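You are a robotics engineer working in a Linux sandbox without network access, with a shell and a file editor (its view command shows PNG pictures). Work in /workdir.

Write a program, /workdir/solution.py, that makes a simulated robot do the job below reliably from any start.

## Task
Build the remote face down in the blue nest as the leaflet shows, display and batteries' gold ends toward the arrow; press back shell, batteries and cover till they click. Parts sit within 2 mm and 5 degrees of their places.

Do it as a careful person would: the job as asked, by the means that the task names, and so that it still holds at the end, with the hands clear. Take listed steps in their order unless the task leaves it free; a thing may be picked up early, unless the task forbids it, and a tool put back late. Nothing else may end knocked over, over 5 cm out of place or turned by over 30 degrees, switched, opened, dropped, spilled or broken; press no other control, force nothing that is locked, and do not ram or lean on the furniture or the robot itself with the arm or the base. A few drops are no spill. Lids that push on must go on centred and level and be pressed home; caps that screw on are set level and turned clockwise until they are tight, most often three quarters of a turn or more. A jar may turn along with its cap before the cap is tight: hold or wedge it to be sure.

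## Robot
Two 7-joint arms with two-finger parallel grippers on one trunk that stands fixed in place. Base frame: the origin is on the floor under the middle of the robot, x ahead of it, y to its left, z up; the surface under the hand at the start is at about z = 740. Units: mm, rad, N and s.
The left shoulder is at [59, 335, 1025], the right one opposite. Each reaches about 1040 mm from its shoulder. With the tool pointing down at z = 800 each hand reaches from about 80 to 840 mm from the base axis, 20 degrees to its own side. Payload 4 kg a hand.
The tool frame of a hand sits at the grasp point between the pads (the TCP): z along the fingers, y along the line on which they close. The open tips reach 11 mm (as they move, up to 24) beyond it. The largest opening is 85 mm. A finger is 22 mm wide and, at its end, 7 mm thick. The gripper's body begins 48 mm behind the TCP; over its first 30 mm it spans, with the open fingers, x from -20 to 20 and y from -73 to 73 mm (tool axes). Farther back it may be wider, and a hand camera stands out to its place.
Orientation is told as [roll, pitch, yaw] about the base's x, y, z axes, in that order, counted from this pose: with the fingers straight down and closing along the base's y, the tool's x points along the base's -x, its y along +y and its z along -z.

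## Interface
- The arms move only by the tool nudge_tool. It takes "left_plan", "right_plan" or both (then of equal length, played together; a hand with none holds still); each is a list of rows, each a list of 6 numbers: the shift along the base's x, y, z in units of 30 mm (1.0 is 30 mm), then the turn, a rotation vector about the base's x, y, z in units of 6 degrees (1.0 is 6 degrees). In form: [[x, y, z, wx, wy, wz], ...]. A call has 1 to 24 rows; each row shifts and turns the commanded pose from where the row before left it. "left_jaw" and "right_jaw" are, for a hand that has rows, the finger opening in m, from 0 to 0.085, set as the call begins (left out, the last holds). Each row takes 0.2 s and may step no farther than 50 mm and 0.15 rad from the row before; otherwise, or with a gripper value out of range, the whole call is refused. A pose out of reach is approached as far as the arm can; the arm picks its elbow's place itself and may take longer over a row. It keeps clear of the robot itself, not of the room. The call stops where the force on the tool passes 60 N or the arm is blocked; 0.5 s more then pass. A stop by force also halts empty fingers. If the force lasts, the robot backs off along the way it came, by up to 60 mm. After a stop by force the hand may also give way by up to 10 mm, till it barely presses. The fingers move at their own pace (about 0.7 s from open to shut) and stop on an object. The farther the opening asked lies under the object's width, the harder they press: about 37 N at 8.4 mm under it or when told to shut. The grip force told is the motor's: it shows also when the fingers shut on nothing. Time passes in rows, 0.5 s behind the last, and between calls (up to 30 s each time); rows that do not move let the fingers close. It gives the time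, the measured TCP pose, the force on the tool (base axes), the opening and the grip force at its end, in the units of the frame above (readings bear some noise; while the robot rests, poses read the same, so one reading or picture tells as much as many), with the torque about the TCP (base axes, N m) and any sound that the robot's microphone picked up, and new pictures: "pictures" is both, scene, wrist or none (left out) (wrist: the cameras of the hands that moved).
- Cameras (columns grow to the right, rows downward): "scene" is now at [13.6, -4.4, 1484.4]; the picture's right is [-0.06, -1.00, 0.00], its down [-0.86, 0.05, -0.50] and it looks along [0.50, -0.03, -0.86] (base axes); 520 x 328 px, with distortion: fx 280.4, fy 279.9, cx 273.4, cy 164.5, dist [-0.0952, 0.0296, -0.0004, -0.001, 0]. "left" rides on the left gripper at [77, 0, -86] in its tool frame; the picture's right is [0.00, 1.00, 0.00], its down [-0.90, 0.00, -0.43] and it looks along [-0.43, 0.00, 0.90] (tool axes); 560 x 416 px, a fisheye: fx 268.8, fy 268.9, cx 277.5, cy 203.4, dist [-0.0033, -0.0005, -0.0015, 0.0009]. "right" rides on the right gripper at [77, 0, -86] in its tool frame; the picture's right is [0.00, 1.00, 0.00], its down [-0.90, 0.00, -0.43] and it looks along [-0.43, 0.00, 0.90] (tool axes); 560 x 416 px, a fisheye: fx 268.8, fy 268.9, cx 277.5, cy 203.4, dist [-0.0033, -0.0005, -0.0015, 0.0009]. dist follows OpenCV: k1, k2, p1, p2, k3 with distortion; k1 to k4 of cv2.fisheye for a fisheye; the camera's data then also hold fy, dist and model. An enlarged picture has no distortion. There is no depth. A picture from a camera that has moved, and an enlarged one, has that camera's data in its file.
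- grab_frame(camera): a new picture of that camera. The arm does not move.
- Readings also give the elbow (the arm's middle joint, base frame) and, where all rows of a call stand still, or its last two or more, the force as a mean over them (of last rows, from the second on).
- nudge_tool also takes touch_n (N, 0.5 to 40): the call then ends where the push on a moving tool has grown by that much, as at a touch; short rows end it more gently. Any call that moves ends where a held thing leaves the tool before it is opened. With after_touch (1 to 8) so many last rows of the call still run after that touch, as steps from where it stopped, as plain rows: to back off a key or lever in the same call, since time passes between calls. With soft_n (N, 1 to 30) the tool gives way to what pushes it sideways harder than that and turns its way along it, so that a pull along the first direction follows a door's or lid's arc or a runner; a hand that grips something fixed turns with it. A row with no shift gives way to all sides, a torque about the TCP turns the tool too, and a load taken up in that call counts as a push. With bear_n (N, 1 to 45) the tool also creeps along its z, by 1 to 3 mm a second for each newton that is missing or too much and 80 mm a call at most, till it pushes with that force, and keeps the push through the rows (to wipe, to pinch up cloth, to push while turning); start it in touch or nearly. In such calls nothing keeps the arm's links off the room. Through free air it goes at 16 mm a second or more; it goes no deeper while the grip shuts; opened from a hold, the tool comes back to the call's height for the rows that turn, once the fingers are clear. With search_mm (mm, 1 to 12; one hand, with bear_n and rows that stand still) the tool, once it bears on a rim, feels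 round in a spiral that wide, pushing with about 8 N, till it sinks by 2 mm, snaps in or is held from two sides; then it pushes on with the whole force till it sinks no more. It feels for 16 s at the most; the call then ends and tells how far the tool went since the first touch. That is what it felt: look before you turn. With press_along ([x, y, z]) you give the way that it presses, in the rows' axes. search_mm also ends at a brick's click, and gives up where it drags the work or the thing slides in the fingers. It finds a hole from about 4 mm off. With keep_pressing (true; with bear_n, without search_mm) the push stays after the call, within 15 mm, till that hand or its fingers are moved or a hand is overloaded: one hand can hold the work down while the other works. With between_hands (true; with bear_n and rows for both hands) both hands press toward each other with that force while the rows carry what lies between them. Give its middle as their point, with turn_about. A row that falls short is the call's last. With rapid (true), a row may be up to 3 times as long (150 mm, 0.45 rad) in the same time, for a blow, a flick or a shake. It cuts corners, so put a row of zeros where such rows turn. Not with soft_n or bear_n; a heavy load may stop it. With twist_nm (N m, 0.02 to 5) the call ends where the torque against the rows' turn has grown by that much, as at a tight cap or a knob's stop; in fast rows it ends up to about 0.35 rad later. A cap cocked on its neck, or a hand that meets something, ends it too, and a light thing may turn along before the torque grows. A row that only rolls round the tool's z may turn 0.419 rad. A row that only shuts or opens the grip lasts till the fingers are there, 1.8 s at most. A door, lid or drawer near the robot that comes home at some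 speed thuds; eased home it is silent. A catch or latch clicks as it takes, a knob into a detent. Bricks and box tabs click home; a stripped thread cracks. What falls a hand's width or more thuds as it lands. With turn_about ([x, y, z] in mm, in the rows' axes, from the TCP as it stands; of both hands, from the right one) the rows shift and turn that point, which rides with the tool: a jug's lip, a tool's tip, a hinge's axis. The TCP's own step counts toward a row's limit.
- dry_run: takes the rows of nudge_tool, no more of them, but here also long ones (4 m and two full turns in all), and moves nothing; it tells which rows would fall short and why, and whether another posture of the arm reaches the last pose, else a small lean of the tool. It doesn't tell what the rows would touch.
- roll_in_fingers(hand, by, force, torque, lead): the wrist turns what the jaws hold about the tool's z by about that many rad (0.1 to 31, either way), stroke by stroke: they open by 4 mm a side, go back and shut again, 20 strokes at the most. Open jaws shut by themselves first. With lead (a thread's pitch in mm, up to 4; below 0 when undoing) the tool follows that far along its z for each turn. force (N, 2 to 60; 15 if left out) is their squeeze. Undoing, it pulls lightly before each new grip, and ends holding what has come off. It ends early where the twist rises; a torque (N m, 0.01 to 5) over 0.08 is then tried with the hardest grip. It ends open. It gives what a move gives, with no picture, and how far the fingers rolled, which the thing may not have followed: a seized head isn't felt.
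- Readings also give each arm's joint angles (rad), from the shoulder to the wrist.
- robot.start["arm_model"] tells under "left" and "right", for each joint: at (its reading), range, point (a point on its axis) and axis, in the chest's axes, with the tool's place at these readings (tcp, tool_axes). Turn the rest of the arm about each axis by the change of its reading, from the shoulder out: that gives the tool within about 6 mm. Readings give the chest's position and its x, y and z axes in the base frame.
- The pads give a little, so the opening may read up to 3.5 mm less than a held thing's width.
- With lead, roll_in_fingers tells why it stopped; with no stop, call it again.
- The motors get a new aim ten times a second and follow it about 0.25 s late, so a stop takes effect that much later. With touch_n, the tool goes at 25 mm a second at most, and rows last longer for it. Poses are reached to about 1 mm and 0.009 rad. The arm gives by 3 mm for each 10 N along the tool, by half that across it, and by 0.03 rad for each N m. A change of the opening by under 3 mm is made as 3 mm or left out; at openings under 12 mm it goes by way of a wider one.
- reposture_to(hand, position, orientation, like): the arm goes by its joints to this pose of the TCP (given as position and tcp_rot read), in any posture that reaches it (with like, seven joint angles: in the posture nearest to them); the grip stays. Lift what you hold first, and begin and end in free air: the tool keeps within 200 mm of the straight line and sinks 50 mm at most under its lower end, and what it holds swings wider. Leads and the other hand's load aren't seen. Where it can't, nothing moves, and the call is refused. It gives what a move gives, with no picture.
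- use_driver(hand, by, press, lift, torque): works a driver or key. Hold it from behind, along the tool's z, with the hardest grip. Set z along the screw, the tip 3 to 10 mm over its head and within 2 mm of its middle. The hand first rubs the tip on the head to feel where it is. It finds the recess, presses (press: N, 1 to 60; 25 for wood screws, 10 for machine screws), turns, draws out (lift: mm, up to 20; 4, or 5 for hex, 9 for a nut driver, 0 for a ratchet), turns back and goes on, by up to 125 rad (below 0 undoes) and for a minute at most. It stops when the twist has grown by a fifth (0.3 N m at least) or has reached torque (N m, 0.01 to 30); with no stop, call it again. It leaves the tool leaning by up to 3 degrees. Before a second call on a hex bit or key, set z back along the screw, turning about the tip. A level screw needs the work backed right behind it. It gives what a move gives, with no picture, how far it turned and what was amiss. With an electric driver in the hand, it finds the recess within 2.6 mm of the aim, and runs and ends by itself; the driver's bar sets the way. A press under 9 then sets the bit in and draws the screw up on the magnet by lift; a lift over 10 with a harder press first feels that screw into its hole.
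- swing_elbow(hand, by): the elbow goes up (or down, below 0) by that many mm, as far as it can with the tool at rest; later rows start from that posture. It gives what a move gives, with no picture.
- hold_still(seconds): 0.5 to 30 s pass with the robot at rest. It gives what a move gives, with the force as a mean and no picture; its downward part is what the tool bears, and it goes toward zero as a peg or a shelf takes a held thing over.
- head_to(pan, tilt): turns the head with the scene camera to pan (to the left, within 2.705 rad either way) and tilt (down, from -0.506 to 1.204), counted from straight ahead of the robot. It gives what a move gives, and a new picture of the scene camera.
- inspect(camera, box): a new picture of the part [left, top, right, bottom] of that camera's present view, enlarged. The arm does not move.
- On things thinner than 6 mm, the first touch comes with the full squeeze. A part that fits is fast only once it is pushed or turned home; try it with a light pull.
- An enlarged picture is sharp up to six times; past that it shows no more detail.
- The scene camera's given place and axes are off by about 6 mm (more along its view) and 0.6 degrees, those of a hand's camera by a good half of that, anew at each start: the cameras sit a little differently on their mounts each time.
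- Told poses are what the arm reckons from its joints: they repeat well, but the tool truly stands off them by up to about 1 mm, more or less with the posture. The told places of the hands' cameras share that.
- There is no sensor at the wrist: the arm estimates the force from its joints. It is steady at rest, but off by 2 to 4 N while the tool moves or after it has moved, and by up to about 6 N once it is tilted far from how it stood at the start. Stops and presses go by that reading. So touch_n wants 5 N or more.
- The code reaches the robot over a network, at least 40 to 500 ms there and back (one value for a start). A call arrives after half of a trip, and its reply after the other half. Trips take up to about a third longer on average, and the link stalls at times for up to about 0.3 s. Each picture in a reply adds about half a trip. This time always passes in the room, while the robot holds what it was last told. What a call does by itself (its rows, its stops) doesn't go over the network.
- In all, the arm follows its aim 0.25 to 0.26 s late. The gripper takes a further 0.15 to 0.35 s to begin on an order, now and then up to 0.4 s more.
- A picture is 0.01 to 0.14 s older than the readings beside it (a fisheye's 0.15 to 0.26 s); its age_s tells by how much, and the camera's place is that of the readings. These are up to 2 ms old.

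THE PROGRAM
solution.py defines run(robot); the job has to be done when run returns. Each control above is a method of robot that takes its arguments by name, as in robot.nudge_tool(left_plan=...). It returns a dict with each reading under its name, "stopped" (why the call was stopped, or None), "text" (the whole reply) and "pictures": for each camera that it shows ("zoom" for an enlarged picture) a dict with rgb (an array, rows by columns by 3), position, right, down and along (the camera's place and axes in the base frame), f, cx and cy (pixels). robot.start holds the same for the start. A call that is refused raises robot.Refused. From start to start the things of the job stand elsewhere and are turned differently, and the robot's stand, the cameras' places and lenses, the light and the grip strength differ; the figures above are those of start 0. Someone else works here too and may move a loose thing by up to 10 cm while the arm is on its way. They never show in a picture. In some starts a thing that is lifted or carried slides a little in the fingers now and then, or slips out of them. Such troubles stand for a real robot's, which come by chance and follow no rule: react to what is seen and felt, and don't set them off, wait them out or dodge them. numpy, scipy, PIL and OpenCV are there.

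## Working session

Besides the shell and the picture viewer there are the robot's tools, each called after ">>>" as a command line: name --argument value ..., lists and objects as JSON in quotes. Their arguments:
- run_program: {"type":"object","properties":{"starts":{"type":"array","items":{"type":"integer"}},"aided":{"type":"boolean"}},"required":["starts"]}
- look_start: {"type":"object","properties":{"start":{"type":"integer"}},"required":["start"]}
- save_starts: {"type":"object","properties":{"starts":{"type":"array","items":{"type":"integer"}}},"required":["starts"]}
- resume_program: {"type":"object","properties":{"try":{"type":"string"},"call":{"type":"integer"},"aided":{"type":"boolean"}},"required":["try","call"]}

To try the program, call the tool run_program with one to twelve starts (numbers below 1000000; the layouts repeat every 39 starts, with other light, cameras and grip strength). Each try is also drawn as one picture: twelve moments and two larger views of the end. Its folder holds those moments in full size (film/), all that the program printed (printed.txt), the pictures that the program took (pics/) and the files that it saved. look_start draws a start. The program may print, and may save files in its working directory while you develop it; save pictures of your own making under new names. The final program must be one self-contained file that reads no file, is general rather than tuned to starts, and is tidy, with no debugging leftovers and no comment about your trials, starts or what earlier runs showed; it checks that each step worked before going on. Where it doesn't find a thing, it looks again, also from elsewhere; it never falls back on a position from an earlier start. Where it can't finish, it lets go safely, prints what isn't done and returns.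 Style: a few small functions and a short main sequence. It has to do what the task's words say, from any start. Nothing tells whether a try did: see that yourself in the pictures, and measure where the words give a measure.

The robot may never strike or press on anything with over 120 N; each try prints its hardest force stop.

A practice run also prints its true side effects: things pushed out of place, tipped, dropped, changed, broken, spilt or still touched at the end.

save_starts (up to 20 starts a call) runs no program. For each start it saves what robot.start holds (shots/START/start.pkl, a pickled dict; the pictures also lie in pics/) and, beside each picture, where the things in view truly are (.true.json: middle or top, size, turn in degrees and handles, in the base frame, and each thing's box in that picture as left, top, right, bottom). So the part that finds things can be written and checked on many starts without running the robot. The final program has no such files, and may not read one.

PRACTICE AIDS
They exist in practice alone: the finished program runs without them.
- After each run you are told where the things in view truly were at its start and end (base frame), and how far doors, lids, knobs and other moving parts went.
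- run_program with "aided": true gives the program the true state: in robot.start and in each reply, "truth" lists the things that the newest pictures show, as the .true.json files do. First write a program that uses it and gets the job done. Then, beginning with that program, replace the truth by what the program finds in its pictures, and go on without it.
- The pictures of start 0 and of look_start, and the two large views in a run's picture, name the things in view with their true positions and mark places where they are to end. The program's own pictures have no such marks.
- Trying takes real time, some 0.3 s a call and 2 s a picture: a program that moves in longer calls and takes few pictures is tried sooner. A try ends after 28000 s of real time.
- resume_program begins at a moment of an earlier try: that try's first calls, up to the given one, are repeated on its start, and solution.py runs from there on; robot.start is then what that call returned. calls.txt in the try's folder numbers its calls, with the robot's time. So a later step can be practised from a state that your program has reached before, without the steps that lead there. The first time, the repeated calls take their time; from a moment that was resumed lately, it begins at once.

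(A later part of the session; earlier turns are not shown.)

```bash
cd /workdir && cat src/3_arm.py && cat src/4_bench.py
```

```text
# ---------------------------------------------------------------- the arms

CRUISE = TABLE + 84     # of the TCP: what hangs from the fingers then clears all parts
MOUNT = pose(-77, 0, 86, 90, 0, 154.5)      # the camera, in the hand's frame
READY = (400, 270, 1020, 0.17), (430, 150, 1100, 1.6), (450, 300, 1150, 3.0), (330, 330, 1100, 0.5)    # yaw in rad
BULK = np.array([*product((-20, 20), (-73, 0, 73), [48]), *product((-100, -55), (-28, 28), (68, 105)),
                 *product((-42, 42), (-42, 42), (90, 150, 310))], float)


class Setback(Exception):
    """A step did not work; it may after another look."""


class Hopeless(Exception):
    """The job cannot be finished."""


def fingertips(width, opening):
    """Points on the ends of the fingers as they shut from an opening to a width, finger by finger."""
    profile = [(-11, 14), (-11, 3), (-10, 0.8), (-8, 0), (-4, 0), (0, 0), (4, 0), (8, 0), (10, 0.8), (11, 3), (11, 14)]
    ys = np.linspace(width / 2 + 0.5, opening / 2 + 7, 4)
    return np.array([(x, side * y, z - tip(width)) for side in (1, -1) for y in ys for x, z in profile])


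def sunk(points, T, boxes, margin=1.0):
    """How far the points would have to rise to clear the boxes of a thing at T; below 0 if they are clear."""
    x, y, z = carried(inv(T), points).T[:, :, None]
    x0, x1, y0, y1, top = boxes.T
    return np.where((x > x0 - margin) & (x < x1 + margin) & (y > y0 - margin) & (y < y1 + margin), top - z, -999).max()


def cruising(T):
    return raised(T, max(0.0, CRUISE - T[2, 3]))


class Arm:
    """One arm with its camera. aim is the pose that it was last told to take; awry, that it needs a new posture."""

    def __init__(self, robot, name):
        self.robot, self.name, self.side = robot, name, 1 if name == 'left' else -1
        self.shoulder = np.array([60.0, 330.0 * self.side, 1025.0])
        self.lens, self.camera_error = robot.start['pictures'][name], np.eye(4)
        self.clicks, self.awry = 0, False
        self.read(robot.start)
        self.aim = self.pose

    def read(self, reply):
        self.pose = pose(*reply[self.name + '_position'], *np.degrees(reply[self.name + '_tcp_rot'])[::-1])
        self.opening = reply[self.name + '_grip_width']
        self.clicks += 'snap' in reply['text'] or 'click' in reply['text']
        self.awry |= reply[self.name + '_joint angles'][5] < 0
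        return reply

    def wrist(self, T):
        return carried(T, [0, 0, 309.5]) - self.shoulder

    def twist(self, T):
        """The wrist's bearing from the shoulder, and the hand's turn from there within the last joint's range."""
        x, y, _ = self.wrist(T)
        bearing = np.degrees(np.arctan2(y, x))
        return bearing, (self.side * (six(T)[3] - bearing) + 18) % 360 - 18

    def reaches(self, T):
        return all(300 < norm(self.wrist(way)) < 724 for way in (T, cruising(T))) and 10 < self.twist(T)[1] < 315

    def elbow(self, T):
        """Where the elbow will be: it swings outward when the hand leans that way or is little twisted."""
        reach = norm(self.wrist(T))
        axis = self.wrist(T) / reach
        out = np.cross([0, 0, self.side], axis) / norm(axis[:2])
        up = np.cross(axis, out) * self.side
        swing = 0.35 * np.arctan2(T[:3, 2] @ out, T[:3, 2] @ up) + np.radians(21 - 0.18 * self.twist(T)[1])
        along = (421 ** 2 - 314 ** 2 + reach ** 2) / (2 * reach)
        radius = np.sqrt(421 ** 2 - along ** 2)
        return self.shoulder + along * axis + radius * (np.cos(swing) * up + np.sin(swing) * out)

    def bend(self, T):
        """By how much the hand points lower than the forearm. The wrist cannot be led through 0."""
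        forearm = self.shoulder + self.wrist(T) - self.elbow(T)
        left = np.cross([0, 0, 1], self.wrist(T)) / norm(self.wrist(T)[:2])
        return np.degrees(np.arctan2(np.cross(T[:3, 2], forearm) @ left, -T[:3, 2] @ forearm))

    def unwound(self, T):
        bearing, turn = self.twist(T)
        return np.r_[T[:3, 3], bearing + self.side * turn, six(T)[4:]]

    def distance(self, T):
        return norm(self.unwound(T) - self.unwound(self.aim))

    def unfold(self):
        """Takes a ready posture with the elbow up, from whatever posture the arm is in."""
        self.awry = False
        for x, y, z, yaw in READY:
            with suppress(self.robot.Refused):
                self.read(self.robot.reposture_to(
                    hand=self.name, position=[x, y * self.side, z], orientation=[0, 0, yaw * self.side],
                    like=[-0.2, 0.25, -0.6, 1.8, 0.15, 1.2, 2.7 - yaw]))
                break
        self.aim = self.pose

    def rows(self, goals, step):
        rows = []
        for here, there in zip([self.aim, *goals], goals):
            start = self.unwound(here)
            way = self.unwound(there) - start
            count = int(np.ceil(max(norm(way[:3]) / step, abs(way[3:]).sum() / 7.5, 0.1)))
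            poses = [pose(*start + np.round(way * i / count, 1)) for i in range(count + 1)]
            for a, b in zip(poses, poses[1:]):
                turn = Rotation.from_matrix(b[:3, :3] @ a[:3, :3].T).as_rotvec(degrees=True)
                rows.append([*(b[:3, 3] - a[:3, 3]) / 30, *turn / 6])
        return rows

    def move(self, *goals, opening=None, step=40.0, rest=0, **settings):
        """Goes through the goals in straight lines. Gives the last reply."""
        rows = self.rows(goals, step) + [[0.0] * 6] * rest
        if opening is not None:
            settings[self.name + '_jaw'] = float(np.clip(opening, 0, 85)) / 1000
        for first in range(0, len(rows), 24):
            reply = self.read(self.robot.nudge_tool(**{self.name + '_plan': rows[first:first + 24]}, **settings))
            if reply['stopped']:
                break
        aim = goals[-1] if goals else self.aim
        off = six(inv(aim) @ self.pose)
        feeling = 'touch_n' in settings
        if reply['stopped'] or not feeling and (norm(off[:3]) > 4 or norm(off[3:]) > 2):
            self.aim = self.pose
        else:
            self.aim = aim if feeling else aim @ pose(*off / 2)
        if not feeling and (reply['stopped'] or norm(off[:3]) > 15 or norm(off[3:]) > 10):
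            self.awry |= not reply['stopped']
            raise Setback(f'the {self.name} arm did not get through: {reply["stopped"]}')
        return reply

    def look(self, target, size):
        """An enlarged picture of a patch round the target."""
        x, y, z = carried(inv(self.pose @ MOUNT), target)
        aside = max(np.hypot(x, y), 1e-6)
        radius = self.lens['f'] * np.arctan2(aside, z)
        middle = np.array([self.lens['cx'], self.lens['cy']]) + radius * np.array([x, y]) / aside
        half = np.clip(self.lens['f'] * np.arctan(size / 2 / np.hypot(aside, z)), 47, 165)
        middle = np.clip(middle, half, np.array(self.lens['rgb'].shape[1::-1]) - half)
        reply = self.robot.inspect(camera=self.name, box=[int(v) for v in (*middle - half, *middle + half)])
        return View(reply['pictures']['zoom'], self)


# ---------------------------------------------------------------- the bench


@dataclass(eq=False)
class Part:
    """seat: its place in the front shell's frame. proud: how much higher it rests until it is pressed home.
    drop: how far above its seat the fingers may have to stop. covers: the shapes that it hides or shuts in.
    shape and pose: how and where it was last seen."""
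    name: str
    upright: Shape
    seat: np.ndarray
    proud: float = 0.0
    drop: float = 0.0
    covers: tuple = ()
    shape: Shape = None
    pose: np.ndarray = None
    done: bool = False
    clicked: bool = False
    coaxed: int = 0
    settled: int = 0
    viewpoint: np.ndarray = 0
    failed: list = field(default_factory=list)

    def __post_init__(self):
        self.shape = self.shape or self.upright


class Bench:
    """What is known of the room, and the ways of the arms through it. shell: where the front shell sits or is to sit.
    held: the part in the fingers and its grasp. wedge: a part that may be caught in the display, the display and its
    pose in that part's frame."""

    def __init__(self, robot):
        self.robot, self.arms = robot, [Arm(robot, 'left'), Arm(robot, 'right')]
        self.nest = self.leaflet = self.shell = self.held = self.wedge = None
        self.parts = [
            Part('front shell', FRONT, pose()),
            Part('display', DISPLAY, pose(45.5, 0, 0.7), drop=4),
            Part('keypad', KEYPAD, pose(-13, 0, -0.9), drop=5),
            Part('infrared window', WINDOW, pose(72.3, 0, 2)),
            Part('circuit board', BOARD, pose(-1, 0, 5), covers=(DISPLAY, KEYPAD, WINDOW)),
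            Part('back shell', BACK, pose(0, 0, 4.6), proud=2, covers=(WINDOW, BOARD)),
            Part('first battery', BATTERY, pose(-46, 12, 14), proud=5),
            Part('second battery', BATTERY, pose(-46, -12, 14), proud=5),
            Part('battery cover', COVER, pose(-45, 0, 15.2), proud=2, covers=(BATTERY,))]

    def other(self, arm):
        return self.arms[arm is self.arms[0]]

    def others(self, *parts):
        return [other for other in self.parts if other not in parts and other.pose is not None]

    def seats(self, part):
        return [self.shell @ part.seat @ pose(yaw=yaw) for yaw in ((0, 180) if part.shape.twin else (0,))]

    def offset(self, part, T):
        """How a pose lies relative to the part's seat: x, y, z, yaw, pitch and roll."""
        return min((six(inv(seat) @ T) for seat in self.seats(part)), key=lambda off: abs(off[3]))

    def set_shell(self, T):
        x, y, _, yaw, _, _ = six(T)
        self.shell = pose(x, y, self.nest[2, 3], yaw)

    def clash(self, points, *parts):
        """How far the points would have to rise to clear all but those parts."""
        near = [other for other in self.others(*parts) if norm(points[:, :2] - other.pose[:2, 3], axis=1).min() < 85]
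        depths = [sunk(points, other.pose, other.shape.boxes) for other in near]
        return max([sunk(points, self.nest, FIXTURES), *depths])

    def intrusion(self, T):
        """How far a hand reaches into the leaflet; below 0 if it is clear."""
        x, y, z = carried(inv(self.leaflet) @ T, np.r_[BULK, spots((-4, 4), (-45, 45), -15)]).T
        return np.min([x - LEAFLET_SLOPE * z, 215 - abs(y), 265 - z], axis=0).max()

    def parking(self, arm):
        return pose(370, 280 * arm.side + self.nest[1, 3] / 2, 1020, 20 * arm.side)

    def strain(self, arm, T):
        """How awkward a pose is for an arm; infinite if it cannot take it."""
        bulk = carried(T, BULK)
        apart = norm(bulk[:, :2] - self.parking(self.other(arm))[:2, 3] + [30, 0], axis=1).min()
        if not arm.reaches(T) or apart < 150 or sunk(bulk, self.nest, FIXTURES, 5) > -8:
            return np.inf
        intrusion, wall = self.intrusion(T), 615 - arm.side * (arm.elbow(T)[1] - self.nest[1, 3])
        if intrusion > -10 or wall < 70 or not (10 < arm.bend(T) < 110 or arm.side * T[1, 2] > 0.85):
            return np.inf
        tight = max(0, intrusion + 35) / 5 + max(0, 130 - wall) / 15 + max(0, norm(arm.wrist(T)) - 690) / 50
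        return (tilt(T) / 30) ** 2 + tight - arm.side * T[1, 3] / 1000

    def roomy(self, arm, T):
        """The nearest pose from which the hand can turn all the way round."""
        (x, y, z), (far, middle) = cruising(T)[:3, 3], self.nest[:2, 3]
        out = np.array([min(x, far - 40), np.clip(y, middle - 330, middle + 330)]) - arm.shoulder[:2]
        swing = 310 * np.sin(np.radians(tilt(T)))
        out *= np.clip(norm(out), min(320 + swing, 510), max(700 - swing, 510)) / norm(out)
        return pose(*(arm.shoulder[:2] + out), z, *six(T)[3:])

    def travel(self, arm, T, opening=None, alone=True):
        """Goes up, across and down to a pose, with the other arm out of the way."""
        if alone:
            self.park(self.other(arm))
        if arm.awry:
            clear = self.roomy(arm, arm.aim)
            arm.move(cruising(arm.aim), raised(clear, max(0, CRUISE + 80 - clear[2, 3])), step=20, touch_n=30)
            arm.unfold()
        start, end = arm.unwound(cruising(arm.aim)), arm.unwound(cruising(T))
        straight = (pose(*way) for way in np.linspace(start, end, 20))
        grazing = self.leaflet is not None and max(map(self.intrusion, straight)) > -10
        detour = [self.roomy(arm, arm.aim), self.roomy(arm, T)] if grazing or abs(end[3] - start[3]) > 25 else []
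        arm.move(cruising(arm.aim), *detour, cruising(T), T, opening=opening, rest=2)

    def park(self, arm):
        if norm(arm.aim[:3, 3] - self.parking(arm)[:3, 3]) > 10:
            self.travel(arm, self.parking(arm), alone=False)


# ---------------------------------------------------------------- finding things


def plans_of(bench, views):
    """The views from above, for the part of the table that the leaflet does not hide."""
    def allowed(eye, points):
        shear = [[1, 0, 0], [0, 1, 0], [-LEAFLET_SLOPE, 0, 1]]
        eye, ends = carried(inv(bench.leaflet), eye) @ shear, carried(inv(bench.leaflet), points) @ shear
        crossing = eye + (ends - eye) * eye[0] / np.minimum(eye[0] - ends[..., :1], -1)
        hidden = (ends[..., 0] > 0) & (abs(crossing[..., 1]) < 215) & (crossing[..., 2] < 275)
        return ~hidden & (abs(points[..., :2] - bench.nest[:2, 3]) < [390, 600]).all(-1)
    return [Plan(view, allowed) for view in views]


def spot_nest(bench):
    """A first idea of where the nest is, from the head."""
    for pan in (0.0, 0.3, -0.3):
        bench.robot.head_to(pan=pan, tilt=0.87)
        view = View(bench.robot.inspect(camera='scene', box=[150, 44, 390, 284])['pictures']['zoom'])
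        for score, T in Plan(view, lambda eye, points: points[..., 0] < 820).search(NEST, 1):
            if score > 0.4:
                bench.nest = pose(*T[:3, 3])
                return
    raise Setback('the nest was not found')


def overlook(bench, arm, point, turn=15):
    """A wide view from high above a point of the table."""
    out = point - arm.shoulder[:2]
    out *= np.clip(norm(out), 300, 580) / norm(out)
    camera = pose(*(out + arm.shoulder[:2]), TABLE + 350, np.degrees(np.arctan2(out[1], out[0])) + turn * arm.side)
    bench.travel(arm, camera @ pose(77, 0, -86), 85)
    return arm.look(carried(camera, [110, 0, -350]), 460)


def survey(bench, shift=0):
    return [overlook(bench, arm, bench.nest[:2, 3] + [x + shift, (y + shift) * arm.side])
            for arm in bench.arms for x, y in ((-190, 330), (-10, 330), (-10, 110), (-190, 110))]


def spot_leaflet(bench, views):
    """Finds the middle of the leaflet's foot, by the white within its outline."""
    feet = [bench.nest @ pose(x, y, -12, yaw)
            for x, y, yaw in product(range(80, 230, 7), range(-192, 193, 12), range(-21, 22, 3))]

    def whiteness(inset):
        rim = spots([inset], range(-200, 201, 20), max(0, inset) / LEAFLET_SLOPE)
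        rim += [(z * LEAFLET_SLOPE, (210 - inset) * side, z) for z in range(10, 135, 13) for side in (1, -1)]
        points = np.array([carried(foot, rim) for foot in feet])
        shown = [view.shows(points) for view in views]
        white = sum(sample(colour_share(view.tints, 'white'), view.pixels(points)) * mask
                    for view, mask in zip(views, shown))
        return (white / np.maximum(sum(shown), 1)).mean(1)
    scores = whiteness(4) - whiteness(-7)
    if scores.max() < 0.25:
        raise Setback('the leaflet was not found')
    bench.leaflet = feet[scores.argmax()]


def viewpoint(bench, arm, target, turn, aside, distance=175):
    """A pose from which the hand's camera looks down at a point, leaning toward the shoulder as far as is needed."""
    out = target - arm.shoulder
    frame = pose(*target, np.degrees(np.arctan2(out[1], out[0])))
    hand = pose(yaw=turn * arm.side) @ pose(77 - 0.22 * distance, aside, distance - 86)
    return min((frame @ pose(pitch=-lean) @ hand for lean in range(0, 41, 4)), key=lambda T: bench.strain(arm, T))


def close_views(bench, part, target, size):
    """Two views of a point from side by side: the easiest to take, but not those that were last taken of the part."""
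    ways = []
    for arm, turn, middle in product(bench.arms, (30, 105, 180, 255), (0, 45, -45)):
        poses = [viewpoint(bench, arm, target, turn, middle + aside) for aside in (-42, 42)]
        cost = sum(bench.strain(arm, T) for T in poses) + arm.distance(poses[0]) / 400 + abs(middle) / 45
        ways.append((cost + 2 * (norm(poses[0] - part.viewpoint) < 10), arm, poses))
    cost, arm, poses = min(ways, key=lambda way: way[0])
    part.viewpoint, views = poses[0], []
    for T in poses if cost < np.inf else ():
        bench.travel(arm, T, 85)
        views.append(arm.look(target, size))
    return views


def measure_nest(bench, plans):
    """Sets both hands' cameras right on the nest, and takes the nest's pose from them."""
    found = candidates(plans, NEST)
    if not found:
        raise Setback('the nest was not found')
    x, y, _, yaw, _, _ = six(found[0][1])
    bench.nest, seen = pose(x, y, TABLE + 12, yaw), []
    for arm in bench.arms:
        views = []
        for turn, aside, distance in ((30, 0, 260), (30, -30, 175), (120, 0, 175), (210, 30, 175), (295, 0, 175)):
            T = viewpoint(bench, arm, bench.nest[:3, 3], turn, aside, distance)
            if bench.strain(arm, T) < np.inf:
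                bench.travel(arm, T, 85)
                views.append(arm.look(bench.nest[:3, 3], 230))
        seen.append(calibrate(arm, views, bench.nest))
    bench.nest = bench.shell = seen[0] @ pose(*six(inv(seen[0]) @ seen[1]) / 2)


def overlapped(bench, part, T):
    """The other parts within whose outline the middle of a pose lies."""
    return [other for other in bench.others(part) if sunk(T[None, :3, 3], other.pose, other.shape.boxes) > -999]


def trust(bench, part, T):
    """How likely it is that what looks like the part at that pose is not a piece of another part.
    Either end of the back shell looks much like the cover."""
    within = [] if part.upright is DISPLAY else overlapped(bench, part, T)
    inside = [other.shape for other in within if sunk(T[None, :3, 3], other.pose, other.shape.boxes) > 3.5]
    if part.shape is COVER and BACK in inside:
        return 0
    astray = norm(bench.offset(part, T)[:2]) > 10
    return 0.8 if inside and astray or not all(other.done for other in within) else 1


def leads(bench, part, plans):
    """Where the plans' views may show the part, the likeliest first: score, shape and pose."""
    found = []
    for shape in filter(None, (part.upright, FALLEN.get(part.upright))):
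        for score, T in candidates(plans, shape):
            taken = any(other.shape is shape for other in overlapped(bench, part, T))
            if not taken and all(norm(T[:3, 3] - lead[2][:3, 3]) > 8 or lead[1] is not shape for lead in found):
                found.append((score * trust(bench, part, T) ** 3, shape, T))
    return sorted((lead for lead in found if lead[0] > 0.12), key=lambda lead: -lead[0])


def drift(bench, views):
    """What to apply to poses from these views so that the nest in them comes to lie on the known one."""
    return bench.nest @ inv(fit(views, NEST, bench.nest, (2, 1.2, 0.7, 0.5), (0.7, 0.7, 0.5, 0.2, 0.1, 0.1))[0])


def examine(bench, part, guess):
    """Looks closely where the part should be. Tells whether it was there."""
    at_nest = norm(guess[:2, 3] - bench.nest[:2, 3]) < 85
    middle, size = (bench.nest, 230) if at_nest else (guess, 2 * max(part.shape.size) + 70)
    views = close_views(bench, part, middle[:3, 3], size)
    if not views:
        return False
    if at_nest and bench.parts[0].done and part.shape not in (BACK, COVER):
        follow_shell(bench, views)

    def check(shape, T):
        off = bench.offset(part, T)
        seen, T = (IN_PLACE.get(shape, shape), raised(T, max(0, -off[2]))) if norm(off[:4]) < 4 else (shape, T)
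        T, agreement = best_fit(views, seen, T, (5, 5, seen.bob, 8, seen.sway, seen.sway))
        buried = soft(sunk(carried(T, shape.underside), bench.nest, FIXTURES, -2) - shape.hollow, 2, 4)
        score = agreement * (0.6 + 0.4 * colour_score(views, seen, T)) * (1 - 0.4 * buried)
        return score * trust(bench, part, T) - seen.least, shape, T
    best = check(part.shape, guess)
    if best[0] < 0.28:
        found = leads(bench, part, plans_of(bench, views))[:4]
        best = max([best] + [check(shape, T) for _, shape, T in found], key=lambda lead: lead[0])
    if best[0] < 0:
        return False
    _, part.shape, part.pose = best
    if at_nest:
        part.pose = drift(bench, views) @ part.pose
    return True


def follow_shell(bench, views):
    """Updates where the shell sits within the play of the nest. If one end rides on the nest's blocks, it is slid back;
    if it is gone, the work begins anew."""
    front, back = (next(part for part in bench.parts if part.shape is shape) for shape in (FRONT, BACK))
    top, shape = (back, BACK) if back.done else (front, RIM)
    shift = drift(bench, views)
    guess = inv(shift) @ bench.shell @ top.seat
    T, agreement = fit(views, shape, guess, (1.5, 1, 0.7, 0.5), (1, 1, 0.2, 0.6, 0.05, 0.05))
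    for pitch in (1.5, -1.5) if agreement < 0.96 and top.coaxed < 5 else ():
        riding, better = best_fit(views, shape, T @ pose(z=2, pitch=pitch), (4, 4, 2, 3, 2, 3))
        off = inv(bench.nest @ top.seat) @ shift @ riding
        if better > max(0.7, agreement + 0.04) and carried(off, shape.underside)[:, 2].max() > 2.8:
            top.pose, top.coaxed, bench.shell = shift @ riding, top.coaxed + 1, bench.nest
            slide(bench, top, bench.nest @ top.seat @ inv(off), 58 * np.sign(off[2, 0]))
            top.pose = bench.nest @ top.seat
            raise Setback('the shell had left its seat')
    if agreement > 0.38:
        bench.set_shell(shift @ T)
    elif not back.done:
        for part in bench.parts:
            part.pose, part.done = None if part.done and part is not front else part.pose, False
        bench.shell = bench.nest
        raise Setback('the front shell has left the nest')


def locate(bench, part):
    """Finds the part: where it was last seen, else round there, else anywhere on the table."""
    last = part.pose
    if last is not None and examine(bench, part, last):
        return
    part.pose = None
    for shift in (0, 60) if last is None else (None, 0, 60):
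        if shift is None:
            arm = min(bench.arms, key=lambda arm: norm(arm.shoulder - last[:3, 3]))
            views = [overlook(bench, arm, last[:2, 3] + [-70, y]) for y in (-50, 50)]
        else:
            views = survey(bench, shift)
        for _, part.shape, T in leads(bench, part, plans_of(bench, views))[:3]:
            if examine(bench, part, T):
                return
    raise Setback(f'the {part.name} was not found')


def find_parts(bench, views):
    """Finds the loose parts in a survey, with a close look at those that do not stand out from their look-alikes."""
    plans, unsure = plans_of(bench, views), []
    for part in sorted((part for part in bench.parts if not part.done), key=lambda part: -part.shape.size[0]):
        (score, part.shape, part.pose), (rival, _, _), *_ = leads(bench, part, plans) + 2 * [(0.15, part.shape, None)]
        if score < rival + 0.2:
            unsure.append(part)
    for part in unsure:
        with suppress(Setback):
            locate(bench, part)


def take_stock(bench, shift):
    """Finds the nest and all parts."""
    for arm in bench.arms:
        arm.unfold()
    spot_nest(bench)
    views = survey(bench, shift)
    spot_leaflet(bench, views)
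    measure_nest(bench, plans_of(bench, views))
    find_parts(bench, views)
```

```bash
cd /workdir && cat src/1_shapes.py && cat src/9_debug.py && cat dev/ed.py dev/sum.sh build.sh
```

```text
"""Builds the remote control in the blue nest, in the order of the leaflet.

Lengths are in mm, angles in degrees, poses are 4 x 4 matrices in the base frame. A part's frame has x toward the
end that goes to the arrow, z up and its origin in the middle of its underside. A hand's frame sits at the TCP, with
z up along the gripper, y along the closing line and the camera toward -x.
"""
from collections import Counter
from contextlib import suppress
from dataclasses import dataclass, field, replace
from functools import cached_property
from itertools import product

import cv2
import numpy as np
from numpy.linalg import inv, norm
from scipy.spatial.transform import Rotation

TABLE = 740.0
GAP = 72.7              # from the middle of the nest to the middle of the gap between it and a tray
LEAFLET_SLOPE = 0.51    # it leans back by that much for each mm of its height

# ---------------------------------------------------------------- poses


def pose(x=0.0, y=0.0, z=0.0, yaw=0.0, pitch=0.0, roll=0.0):
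    T = np.eye(4)
    T[:3, :3] = Rotation.from_euler('xyz', [roll, pitch, yaw], degrees=True).as_matrix()
    T[:3, 3] = x, y, z
    return T


def six(T):
    """The arguments of pose() that give T."""
    return np.r_[T[:3, 3], Rotation.from_matrix(T[:3, :3]).as_euler('xyz', degrees=True)[::-1]]


def carried(T, points):
    return np.asarray(points, float) @ T[:3, :3].T + T[:3, 3]


def raised(T, by):
    return pose(z=by) @ T


def level(T):
    return pose(*T[:2, 3], 0, six(T)[3])


def tilt(T):
    return np.degrees(np.arccos(np.clip(T[2, 2], -1, 1)))


def tip(opening):
    """How far the fingertips reach below the TCP."""
    return 57.5 * np.cos(np.arcsin((opening - 11) / 115)) - 33.0


# ---------------------------------------------------------------- the parts, as seen from above
# An edge sample is x, y, lower z, upper z, the outward normal's x and y, and how the inside differs from the outside.
ANY, LIGHT, DARK, RED, GREEN, GOLD = range(6)
CONTRASTS = np.array([(0, 0, 0), (1, 1, 1), (-1, -1, -1), (3, -3, 0), (-3, 3, 0), (1.5, 1.5, -3)]) / 3


def line(a, b, low, high, shade, step=3.0):
    a, b = np.array(a, float), np.array(b, float)
    count = max(1, round(norm(b - a) / step))
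    dx, dy = (b - a) / norm(b - a)
    return [(*(a + (b - a) * (i + 0.5) / count), low, high, dy, -dx, shade) for i in range(count)]


def rect(x0, x1, y0, y1, low, high, shade, corner=0.7, step=3.0):
    (x0, x1), (y0, y1) = sorted((x0, x1)), sorted((y0, y1))
    cx, cy = min(corner, (x1 - x0) / 4), min(corner, (y1 - y0) / 4)
    sides = (((x0 + cx, y0), (x1 - cx, y0)), ((x1, y0 + cy), (x1, y1 - cy)),
             ((x1 - cx, y1), (x0 + cx, y1)), ((x0, y1 - cy), (x0, y0 + cy)))
    return [s for a, b in sides if norm(np.subtract(a, b)) > 1.5 for s in line(a, b, low, high, shade, step)]


def disc(x, y, radius, low, high, shade, count=8):
    turns = np.arange(count) * 2 * np.pi / count
    return [(x + radius * c, y + radius * s, low, high, c, s, shade) for c, s in zip(np.cos(turns), np.sin(turns))]


def hole(samples):
    return [(x, y, low, high, -nx, -ny, shade) for x, y, low, high, nx, ny, shade in samples]


def spots(xs, ys, z):
    return [(x, y, z) for x, y in product(xs, ys)]


def nest_edges():
    found = rect(-94.6, 94.6, -44.7, 44.7, -12, -2.7, ANY, 3, 4)
    for a, b, c in (((87.3, -8.5), (94, 0), (87.3, 8.5)), ((11.8, -43.2), (41, -37), (11.8, -30.8))):
        found += line(a, b, -2, -2, GOLD, 2) + line(b, c, -2, -2, GOLD, 2) + line(c, a, -2, -2, GOLD, 2)
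    return found


def front_edges():
    found = rect(-76.55, 76.55, -25.3, 25.3, 0, 4.6, LIGHT, 6, 4)
    keys = [(26.83, 64.15, -15.2, 15.2), (5.03, 18.11, -6.54, 6.54)]
    for side in (1, -1):
        keys += [(5.03, 18.11, 10.87 * side, 19.46 * side), (-8.3, -1.5, 1.2 * side, 16.75 * side)]
    keys += [(x - 3.2, x + 3.2, y - 5.47, y + 5.47) for x in (-18.39, -29.19, -39.99) for y in (-12.76, 0, 12.76)]
    return found + [s for key in keys for s in hole(rect(*key, 2, 2, LIGHT, 1, 4))]


def keypad_edges():
    rows = [(24.7, (-15.18, 0, 15.18)), (8.2, (-9, 9))] + [(x, (-12.78, 0, 12.78)) for x in (-5.3, -16.1, -26.9)]
    dots = [s for x, ys in rows for y in ys for s in disc(x, y, 1.93, 6, 6, DARK)]
    return dots + rect(-33.3, 33.7, -21.25, 21.25, 4, 6, ANY, 4)


def component_edges(step):
    found = rect(23.54, 35.66, -6.06, 6.06, 1.2, 2.7, ANY, 1, step) + disc(4.56, 0, 4, 1.2, 12.1, ANY, 16 // step)
    return found + [s for side in (1, -1) for s in rect(-56.7, -49.6, 9 * side, 15 * side, 1.3, 1.3, ANY, 0.7, step)]


def display_edges(frame, foil):
    return (rect(-22, 22, -19, 19, 2, 4.5, frame, 2) + rect(-13.95, 19.15, -16, 16, 4.5, 4.5, foil, 1, 2)
            + rect(-21, -15.95, -15, 15, 4.5, 4.5, RED, 0.7, 2))


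def board_edges():
    holes = [s for side in (1, -1) for s in hole(disc(-62.4, 12.9 * side, 1.95, 0, 1.2, ANY))]
    return rect(-69.5, 65.45, -21.45, 21.45, 0, 1.2, ANY, 1) + component_edges(2) + holes


def back_edges():
    found = [(x, y, 0, 16.2 if x > -10 else 10.4, *rest) for x, y, _, _, *rest in
             rect(-76.5, 76.5, -25.3, 25.3, 0, 0, LIGHT, 6, 4)]
    for side in (1, -1):
        found += hole(rect(-68.66, -23.28, 6.28 * side, 17.66 * side, 10.6, 10.6, LIGHT, 3, 4))
    found += rect(-63.45, -62.15, -4.16, 4.16, 10.6, 10.6, DARK, 0.5, 2)
    found += rect(-29.99, -28.69, -4.16, 4.16, 10.6, 10.6, DARK, 0.5, 2)
    found += rect(-33.5, -25.18, -0.65, 0.65, 10.6, 10.6, DARK, 0.5, 2)
    return found + rect(12.1, 48, -16, 16, 16.8, 16.8, ANY, 1, 4)


def window_edges(half, height, bevel):
    """Its edges are rounded, so its outline runs a little inside its corners."""
    found, face, end = [], half - 0.27, half - 1
    for side in (1, -1):
        found += line((face * side, -8 * side), (face * side, 8 * side), 0.27, height - 0.27, RED, 1.5)
        found += line((end * side, 9 * side), (-end * side, 9 * side), bevel, height - bevel, RED, half / 8)
    return found


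def battery_edges():
    found = []
    for a, b, shade in ((-21, -8, GREEN), (6, 9.5, GREEN), (11.5, 18.5, GOLD)):
        found += line((a, -5.2), (b, -5.2), 0, 0, shade, 1.2) + line((b, 5.2), (a, 5.2), 0, 0, shade, 1.2)
    for turn in np.radians(np.linspace(-50, 50, 9)):
        y, z = 5.2 * np.sin(turn), 5.2 * np.cos(turn)
        found += [(11.15, y, z, z, -1, 0, GOLD), (20.7, y, z, z, 1, 0, GOLD), (-21.2, y, z, z, -1, 0, GREEN)]
    return found


def both_sides(*boxes):
    return [box for x0, x1, y0, y1, top in boxes for box in ((x0, x1, y0, y1, top), (x0, x1, -y1, -y0, top))]


def across(width, xs, yaws=(0, 180)):
    return [(x, 0.0, yaw, width) for x, yaw in product(xs, yaws)]


def endwise(length, ys):
    return [(0, y, yaw, length) for y, yaw in product(ys, (90, -90))]


@dataclass(eq=False)
class Shape:
    """size: half length, half width, height. colours: points on it by the colour that they have.
    grips: x, y, yaw and width. hold: from the best to the highest level of the fingertips in a grip.
    boxes: its bulk, each from x to x, from y to y and up to a top.
    sway and bob: how far from level, and from the height at which it is thought to be, it is likely to lie.
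    hollow: how far other things may reach into it from below. least: the score from which a sighting counts.
    twin: it looks and fits the same after half a turn. rolls: it is a cylinder about x, with its origin on the axis."""
    size: tuple
    edges: list
    colours: dict = field(default_factory=dict)
    grips: list = ()
    hold: tuple = (0, 0)
    boxes: list = ()
    sway: float = 10.0
    bob: float = 5.0
    hollow: float = 0.0
    least: float = 0.42
    twin: bool = False
    rolls: bool = False

    def __post_init__(self):
        length, width, height = self.size
        self.edges = np.array(self.edges, float)
        self.boxes = np.array(self.boxes if len(self.boxes) else [(-length, length, -width, width, height)], float)
        self.underside = np.array(spots(*(np.linspace(-half, half, 3 + int(half / 2)) for half in (length, width)),
                                        -height if self.rolls else 0))


NEST = Shape(
    (94.6, 44.7, 4), nest_edges(),
    {'blue': spots(range(-80, 81, 20), (-30, 0, 30), -2), 'gold': [(90, 0, -2), (17, -37, -2), (24, -37, -2)]},
    boxes=both_sides((-94.6, 94.6, 0, 44.7, -2), (-73, 73, 21.6, 25.2, 0), (78, 85.6, 10.7, 19.2, 4),
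                     (-85.6, -78, 10.7, 19.2, 4), (49, 66.8, 26.8, 34.4, 4), (-66.8, -49, 26.8, 34.4, 4)))
FRONT = Shape(
    (76.55, 25.3, 4.6), front_edges(),
    {'white': spots((-70, -62, -54, 22, 70), (-17, 0, 17), 2) + spots((35, 55), (-20, 20), 2)},
    across(50.6, (0, -12, 12, -24, 24, -36, 36, -55, 55)), (0.3, 1.1),
    both_sides((-76.5, 76.5, 0, 25.3, 2), (-76.5, 76.5, 23.6, 25.3, 4.6), (-76.5, -74.8, 0, 25.3, 4.6),
               (69, 76.5, 0, 25.3, 4.6), (44, 54, 21.7, 23.6, 8.4), (-61, -51, 21.7, 23.6, 8.4),
               (-66, -60.5, 10, 16, 8.4)))
RIM = Shape(FRONT.size, rect(-76.55, 76.55, -25.3, 25.3, 0, 4.6, LIGHT, 6, 2))
DISPLAY = Shape(
    (22, 19, 4.5), display_edges(ANY, ANY), {'orange': spots([-18.5], range(-12, 13, 4), 4.5)},
    across(38, (-14, -10, 0, 10)) + endwise(44, [0]), (0.3, 1.3))
UPTURNED_DISPLAY = Shape(
    DISPLAY.size, rect(-22, 22, -19, 19, 0, 3.5, ANY, 2) + rect(-18, 18, -14.5, 14.5, 3.5, 4.5, LIGHT, 1, 2),
    {'pale': spots((-12, 0, 12), (-8, 0, 8), 4.5), 'dark': spots((-20, 20), (-10, 0, 10), 3.5)},
    across(38, [0]) + endwise(44, [0]), (0.2, 1), least=0.55, twin=True)
KEYPAD = Shape(
    (33.5, 21.25, 6), keypad_edges(), {'grey': spots((-21.5, -10.7, 1.5, 16), (-16, -6, 6, 16), 6)},
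    across(42.5, (0, -10, 10, -20, 20)) + endwise(67, (0, -10, 10)), (0.7, 2.3))
WINDOW = Shape(
    (2, 9, 11), window_edges(2, 11, 0), {'red': spots([0], range(-6, 7, 3), 11)},
    across(18, [0]), (5.5, 7.5), sway=1.5, twin=True)
FALLEN_WINDOW = Shape(
    (5.5, 9, 4), window_edges(5.5, 4, 0.8), {'red': spots((-3, 3), (-6, 0, 6), 3)},
    [(2.5, 0, 0, 18), (-2.5, 0, 180, 18)], (0.2, 0.8), sway=1.5, twin=True)
BOARD = Shape(
    (69.5, 21.45, 1.2), board_edges(), {'green': spots((-42, -28, -14, 16, 44, 58), (-16, 8, 16), 1.2)},
    across(8, [4.56], range(0, 360, 20)), (4.5, 7.5),
    [(-69.5, 69, -21.45, 21.45, 1.2), (0.5, 8.6, -4, 4, 12.1), (23.5, 35.7, -6, 6, 2.7)])
BACK = Shape(
    (76.5, 25.3, 16.8), back_edges(),
    {'white': spots((-3, 6, 55, 68), (-16, 0, 16), 16.8) + spots((-72, -55, -40, -18), [0], 10.6)},
    across(50.6, (6, -6, 18, -18, 30, -30)), (3, 6.5),
    [(-76.5, 76.5, -25.3, 25.3, 10.6), (-12.8, 76.5, -25.3, 25.3, 16.8)], hollow=4)
BATTERY = Shape(
    (22.25, 5.25, 5.25), battery_edges(), {'gold': spots((15, 19), [0], 2), 'green': spots((-16, -4, 8), [0], 2)},
    across(10.5, (0, -12, 12, -18.5, 18.5)), (-3, -1.2), sway=2, rolls=True)
COVER = Shape(
    (31.3, 25.05, 6.2), rect(-31.3, 31.3, -25.05, 25.05, 0, 5.6, LIGHT, 6, 2),
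    {'white': spots((-25, -8, 8, 25), (-19, 0, 19), 6.2),
     'other': spots((-38, 38), (-15, 0, 15), 3) + spots((-20, 0, 20), (-32, 32), 3)},
    across(50.1, (0, -10, 10, -18, 18)) + endwise(62.6, (0, -12, 12)), (0.5, 2.3), hollow=4, least=0.7, twin=True)

# How a part may lie after a fall, and by how much it is then swung to be put right.
FALLEN = {WINDOW: FALLEN_WINDOW, DISPLAY: UPTURNED_DISPLAY}
SWING = {FALLEN_WINDOW: 83, UPTURNED_DISPLAY: 105}

# In their seats these parts look different, as their outlines run close to their neighbours'.
IN_PLACE = {
    DISPLAY: replace(DISPLAY, edges=display_edges(DARK, LIGHT), bob=2, sway=3),
    WINDOW: replace(WINDOW, edges=rect(-1.9, 1.9, -8.9, 8.9, 11, 11, ANY, 1, 0.8), bob=0.3),
    BOARD: replace(BOARD, edges=component_edges(1)),
    COVER: replace(COVER, edges=rect(-31.3, 31.3, -25.05, 25.05, 5.6, 5.6, LIGHT, 6, 2),
                   colours={}, bob=1, sway=1, least=0.42)}

# What is fixed round the nest, in its frame: table, trays, screw tabs, battery cradles, rests, bin and walls.
FIXTURES = np.array(
    [*NEST.boxes, (-900, 900, -900, 900, -12)]
    + both_sides((-94.6, 94.6, 100.7, 331, -8), (-11, 11, 45, 67, -7), (-11, 11, 79, 101, -7), (-11, 11, 329, 353, -7))
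    + [(-54, -42, y + side - 1.2, y + side + 1.2, 4.7) for y in (-215.7, -290.7) for side in (-6.9, 6.9)]
    + [(-65.5, 65.5, 111, 159, 0), (-80, -20, 197, 233, 0), (33, 67, 202, 228, 0), (-55, 55, 281, 307, 0),
       (24.5, 75.5, -240, -190, 0), (44, 56, -298.5, -285.5, 0), (155, 400, 380, 560, 125)]
    + both_sides((-900, 900, 612, 900, 900)))


# ================= DEBUG (not part of the final program)
import pickle, traceback, time as _time, sys as _sys
np.set_printoptions(suppress=True, linewidth=220, precision=2)
import io
_out, _print = io.StringIO(), print
def print(*a): _print(*a, file=_out)
LOG, TAG, B, MOVES = [], ['start'], [None], []
def _rel(T):
    b = B[0]
    return six(inv(b.nest) @ T).round(1) if b and b.nest is not None and T is not None else None
_read = Arm.read
def _read2(self, reply):
    self.reply = reply
    return _read(self, reply)
Arm.read = _read2
_look = Arm.look
def _look2(self, target, size):
    v = _look(self, target, size)
    v.index = len(LOG)
    LOG.append(dict(rgb=v.rgb, f=v.focal, cx=v.centre[0], cy=v.centre[1], position=v.told[:3, 3], right=v.told[:3, 0], down=v.told[:3, 1], along=v.told[:3, 2],
                    tag=' '.join(TAG[-2:]), hand=self.name, H=v.hand, jaw=v.opening, truth=self.reply.get('truth'), fits=[], cal=self.camera_error))
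    return v
Arm.look = _look2
_move = Arm.move
def _move2(self, *g, **k):
    try:
        return _move(self, *g, **k)
    finally:
        r = self.reply; h = self.name
        MOVES.append((h, self.pose, r[h + '_elbow'], r[h + '_joint angles'], B[0].nest if B[0] else None))
        heard = [l for l in r['text'].split('\n') if 'heard' in l]
        if r['stopped'] or heard or 'touch_n' in k or 'bear_n' in k or (not g and 'opening' in k) or (g and norm(g[-1][:3, 3] - self.pose[:3, 3]) > 2):
            print(f"      mv {h[0]} t{r['time']:.0f}", _rel(self.pose), 'miss', (self.pose[:3, 3] - g[-1][:3, 3]).round(1) if g else '', 'F', r[h + '_wrist_force'], 'w', r[h + '_grip_width'], r[h + '_finger_force'], (r['stopped'] or '')[:90 if 'search_mm' not in k else 400], heard or '', r['text'][:300].replace(chr(10), '|') if 'bear_n' in k else '')
Arm.move = _move2

_rep = Arm.unfold
def _rep2(self):
    _rep(self); print('      unfold', self.name, six(self.pose).round(), self.reply[self.name + '_joint angles'], self.reply['stopped'])
Arm.unfold = _rep2
_fit = fit
NAMES = {id(v): k for k, v in list(globals().items()) if isinstance(v, Shape)}
NAMES.update({id(v): NAMES[id(k)] for k, v in IN_PLACE.items()})
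def fit(views, shape, guess, *a, **k):
    T, q = _fit(views, shape, guess, *a, **k)
    who = _sys._getframe(1).f_code.co_name
    if who == 'measure_grip': NAMES[id(shape)] = NAMES[id(B[0].held[0].shape)]
    if who not in ('sighting', '<genexpr>', '<listcomp>', 'candidates', 'calibrate', 'best_fit'): _note(who, views, shape, guess, T, q)
    return T, q
def _note(who, views, shape, guess, T, q):
    for v in views:
        if hasattr(v, 'index'): LOG[v.index]['fits'].append((who, NAMES.get(id(shape)), T, q, guess))
    print(f"      fit {who} {NAMES.get(id(shape))} {[getattr(v, 'index', -1) for v in views]} q{q:.2f}", _rel(T), 'd', six(inv(guess) @ T).round(1))
_best_fit = best_fit
def best_fit(views, shape, guess, *a):
    T, q = _best_fit(views, shape, guess, *a)
    _note(_sys._getframe(1).f_code.co_name, views, shape, guess, T, q)
    return T, q
def _wrap(name):
    f = globals()[name]
    def g(*a, **k):
        part = next((x for x in a if isinstance(x, Part)), None)
        if isinstance(a[0], Bench): B[0] = a[0]
        gr = next((x for x in a if isinstance(x, Grasp)), None)
        if name in ('push_out', 'brace'): print('      caught', six(a[-1]).round(1), 'host', _rel(a[1].pose))
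        print('  ' * (len(TAG) - 1) + name, part.name if part else '', (gr.arm.name, six(gr.hand).round(1), gr.width, round(gr.cost, 1)) if gr else '')
        TAG.append(name + (' ' + part.name.split()[0] if part else ''))
        try:
            return f(*a, **k)
        finally:
            TAG.pop()
            b = B[0]
            if name == 'locate' and part.pose is not None:
                off = b.offset(part, part.pose)
                print('      =>', part.name, NAMES[id(part.shape)], _rel(part.pose), ('off %s' % off.round(1)) if norm(off[:2]) < 30 else '')
            if name == 'take_stock' and b.nest is not None:
                print('nest', six(b.nest), 'leaflet', _rel(b.leaflet), [six(arm.camera_error) for arm in b.arms])
                for p in b.parts: print('   ', p.name, NAMES[id(p.shape)], _rel(p.pose))
    globals()[name] = g
for _n in ('take_stock', 'measure_nest', 'survey', 'locate', 'pick', 'insert', 'set_aside', 'press', 'stand_up', 'slide', 'untangle', 'work_loose', 'brace', 'push_out'):
    if _n in globals(): _wrap(_n)
_run = run
def run(robot):
    try:
        _run(robot)
    except Exception:
        traceback.print_exc(file=_out)
    finally:
        for z in LOG: z['rgb'] = cv2.imencode('.jpg', np.ascontiguousarray(z['rgb']), [1, 97])[1]
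        pickle.dump(LOG, open('log.pkl', 'wb'))
        pickle.dump(MOVES, open('moves.pkl', 'wb'))
        b = B[0]
        if b: pickle.dump(dict(nest=b.nest, leaflet=b.leaflet, cal=[a.camera_error for a in b.arms], parts=[(NAMES[id(p.shape)], p.pose) for p in b.parts]), open('state.pkl', 'wb'))
        print('cpu', round(_time.process_time()), 'MB', __import__('resource').getrusage(0).ru_maxrss // 1024, 'pictures', len(LOG), 'done', [p.name for p in b.parts if p.done] if b else None)
        open('dbg.txt', 'w').write(_out.getvalue())
        _print(_out.getvalue().splitlines()[-2][:60])
def sub(path, pairs):
    path='/workdir/src/'+path
    s=open(path).read()
    for a,b in pairs:
        assert s.count(a)==1,(path,a,s.count(a))
        s=s.replace(a,b)
    open(path,'w').write(s)
#!/bin/sh
# sum.sh RUNPREFIX : setbacks and unusual steps per start
for d in /workdir/runs/$1_start*; do
  echo "== ${d##*/}: $(grep -E '^(The remote|Not in|Traceback)' $d/dbg.txt | cut -c1-50) | $(tail -n1 $d/dbg.txt | cut -d' ' -f1-6) | minq $(grep -oE 'fit (pick|measure_grip) [A-Z_]+ \[[0-9]+\] q[0-9.]+' $d/dbg.txt | awk '{print $5, $2, $3}' | sort | head -1)"
  grep -E "^ *(Setback|Giving|set_aside|coax|stand_up|untangle|survey|press|pick)" $d/dbg.txt | sed -E "s/^ +//; s/\('(l|r)[a-z]+'.*, \(?(np.float64\()?(-?[0-9.]+)\)*$/\1\3/; s/stopped in row [0-9]+ \((left|right) hand\): /!/; s/; the commanded.*//; s/the (left|right) arm did not get through: /\1 /; s/^pick ([a-z]+).* ([lr][-0-9.]+)$/\1:\2/; s/^(press|set_aside|coax|stand_up|untangle) ([a-z]+).*/\1(\2)/; s/Setback: (.*)/<\1>/; s/ +$//" | tail -n +2 | tr '\n' ' ' | cut -c1-${2:-700}; echo
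done
#!/bin/sh
# build.sh [debug]
cd /workdir && cat src/[1-5]_*.py > solution.py
[ "$1" = debug ] && cat src/9_debug.py >> solution.py
python -m py_compile solution.py && wc -l solution.py
```

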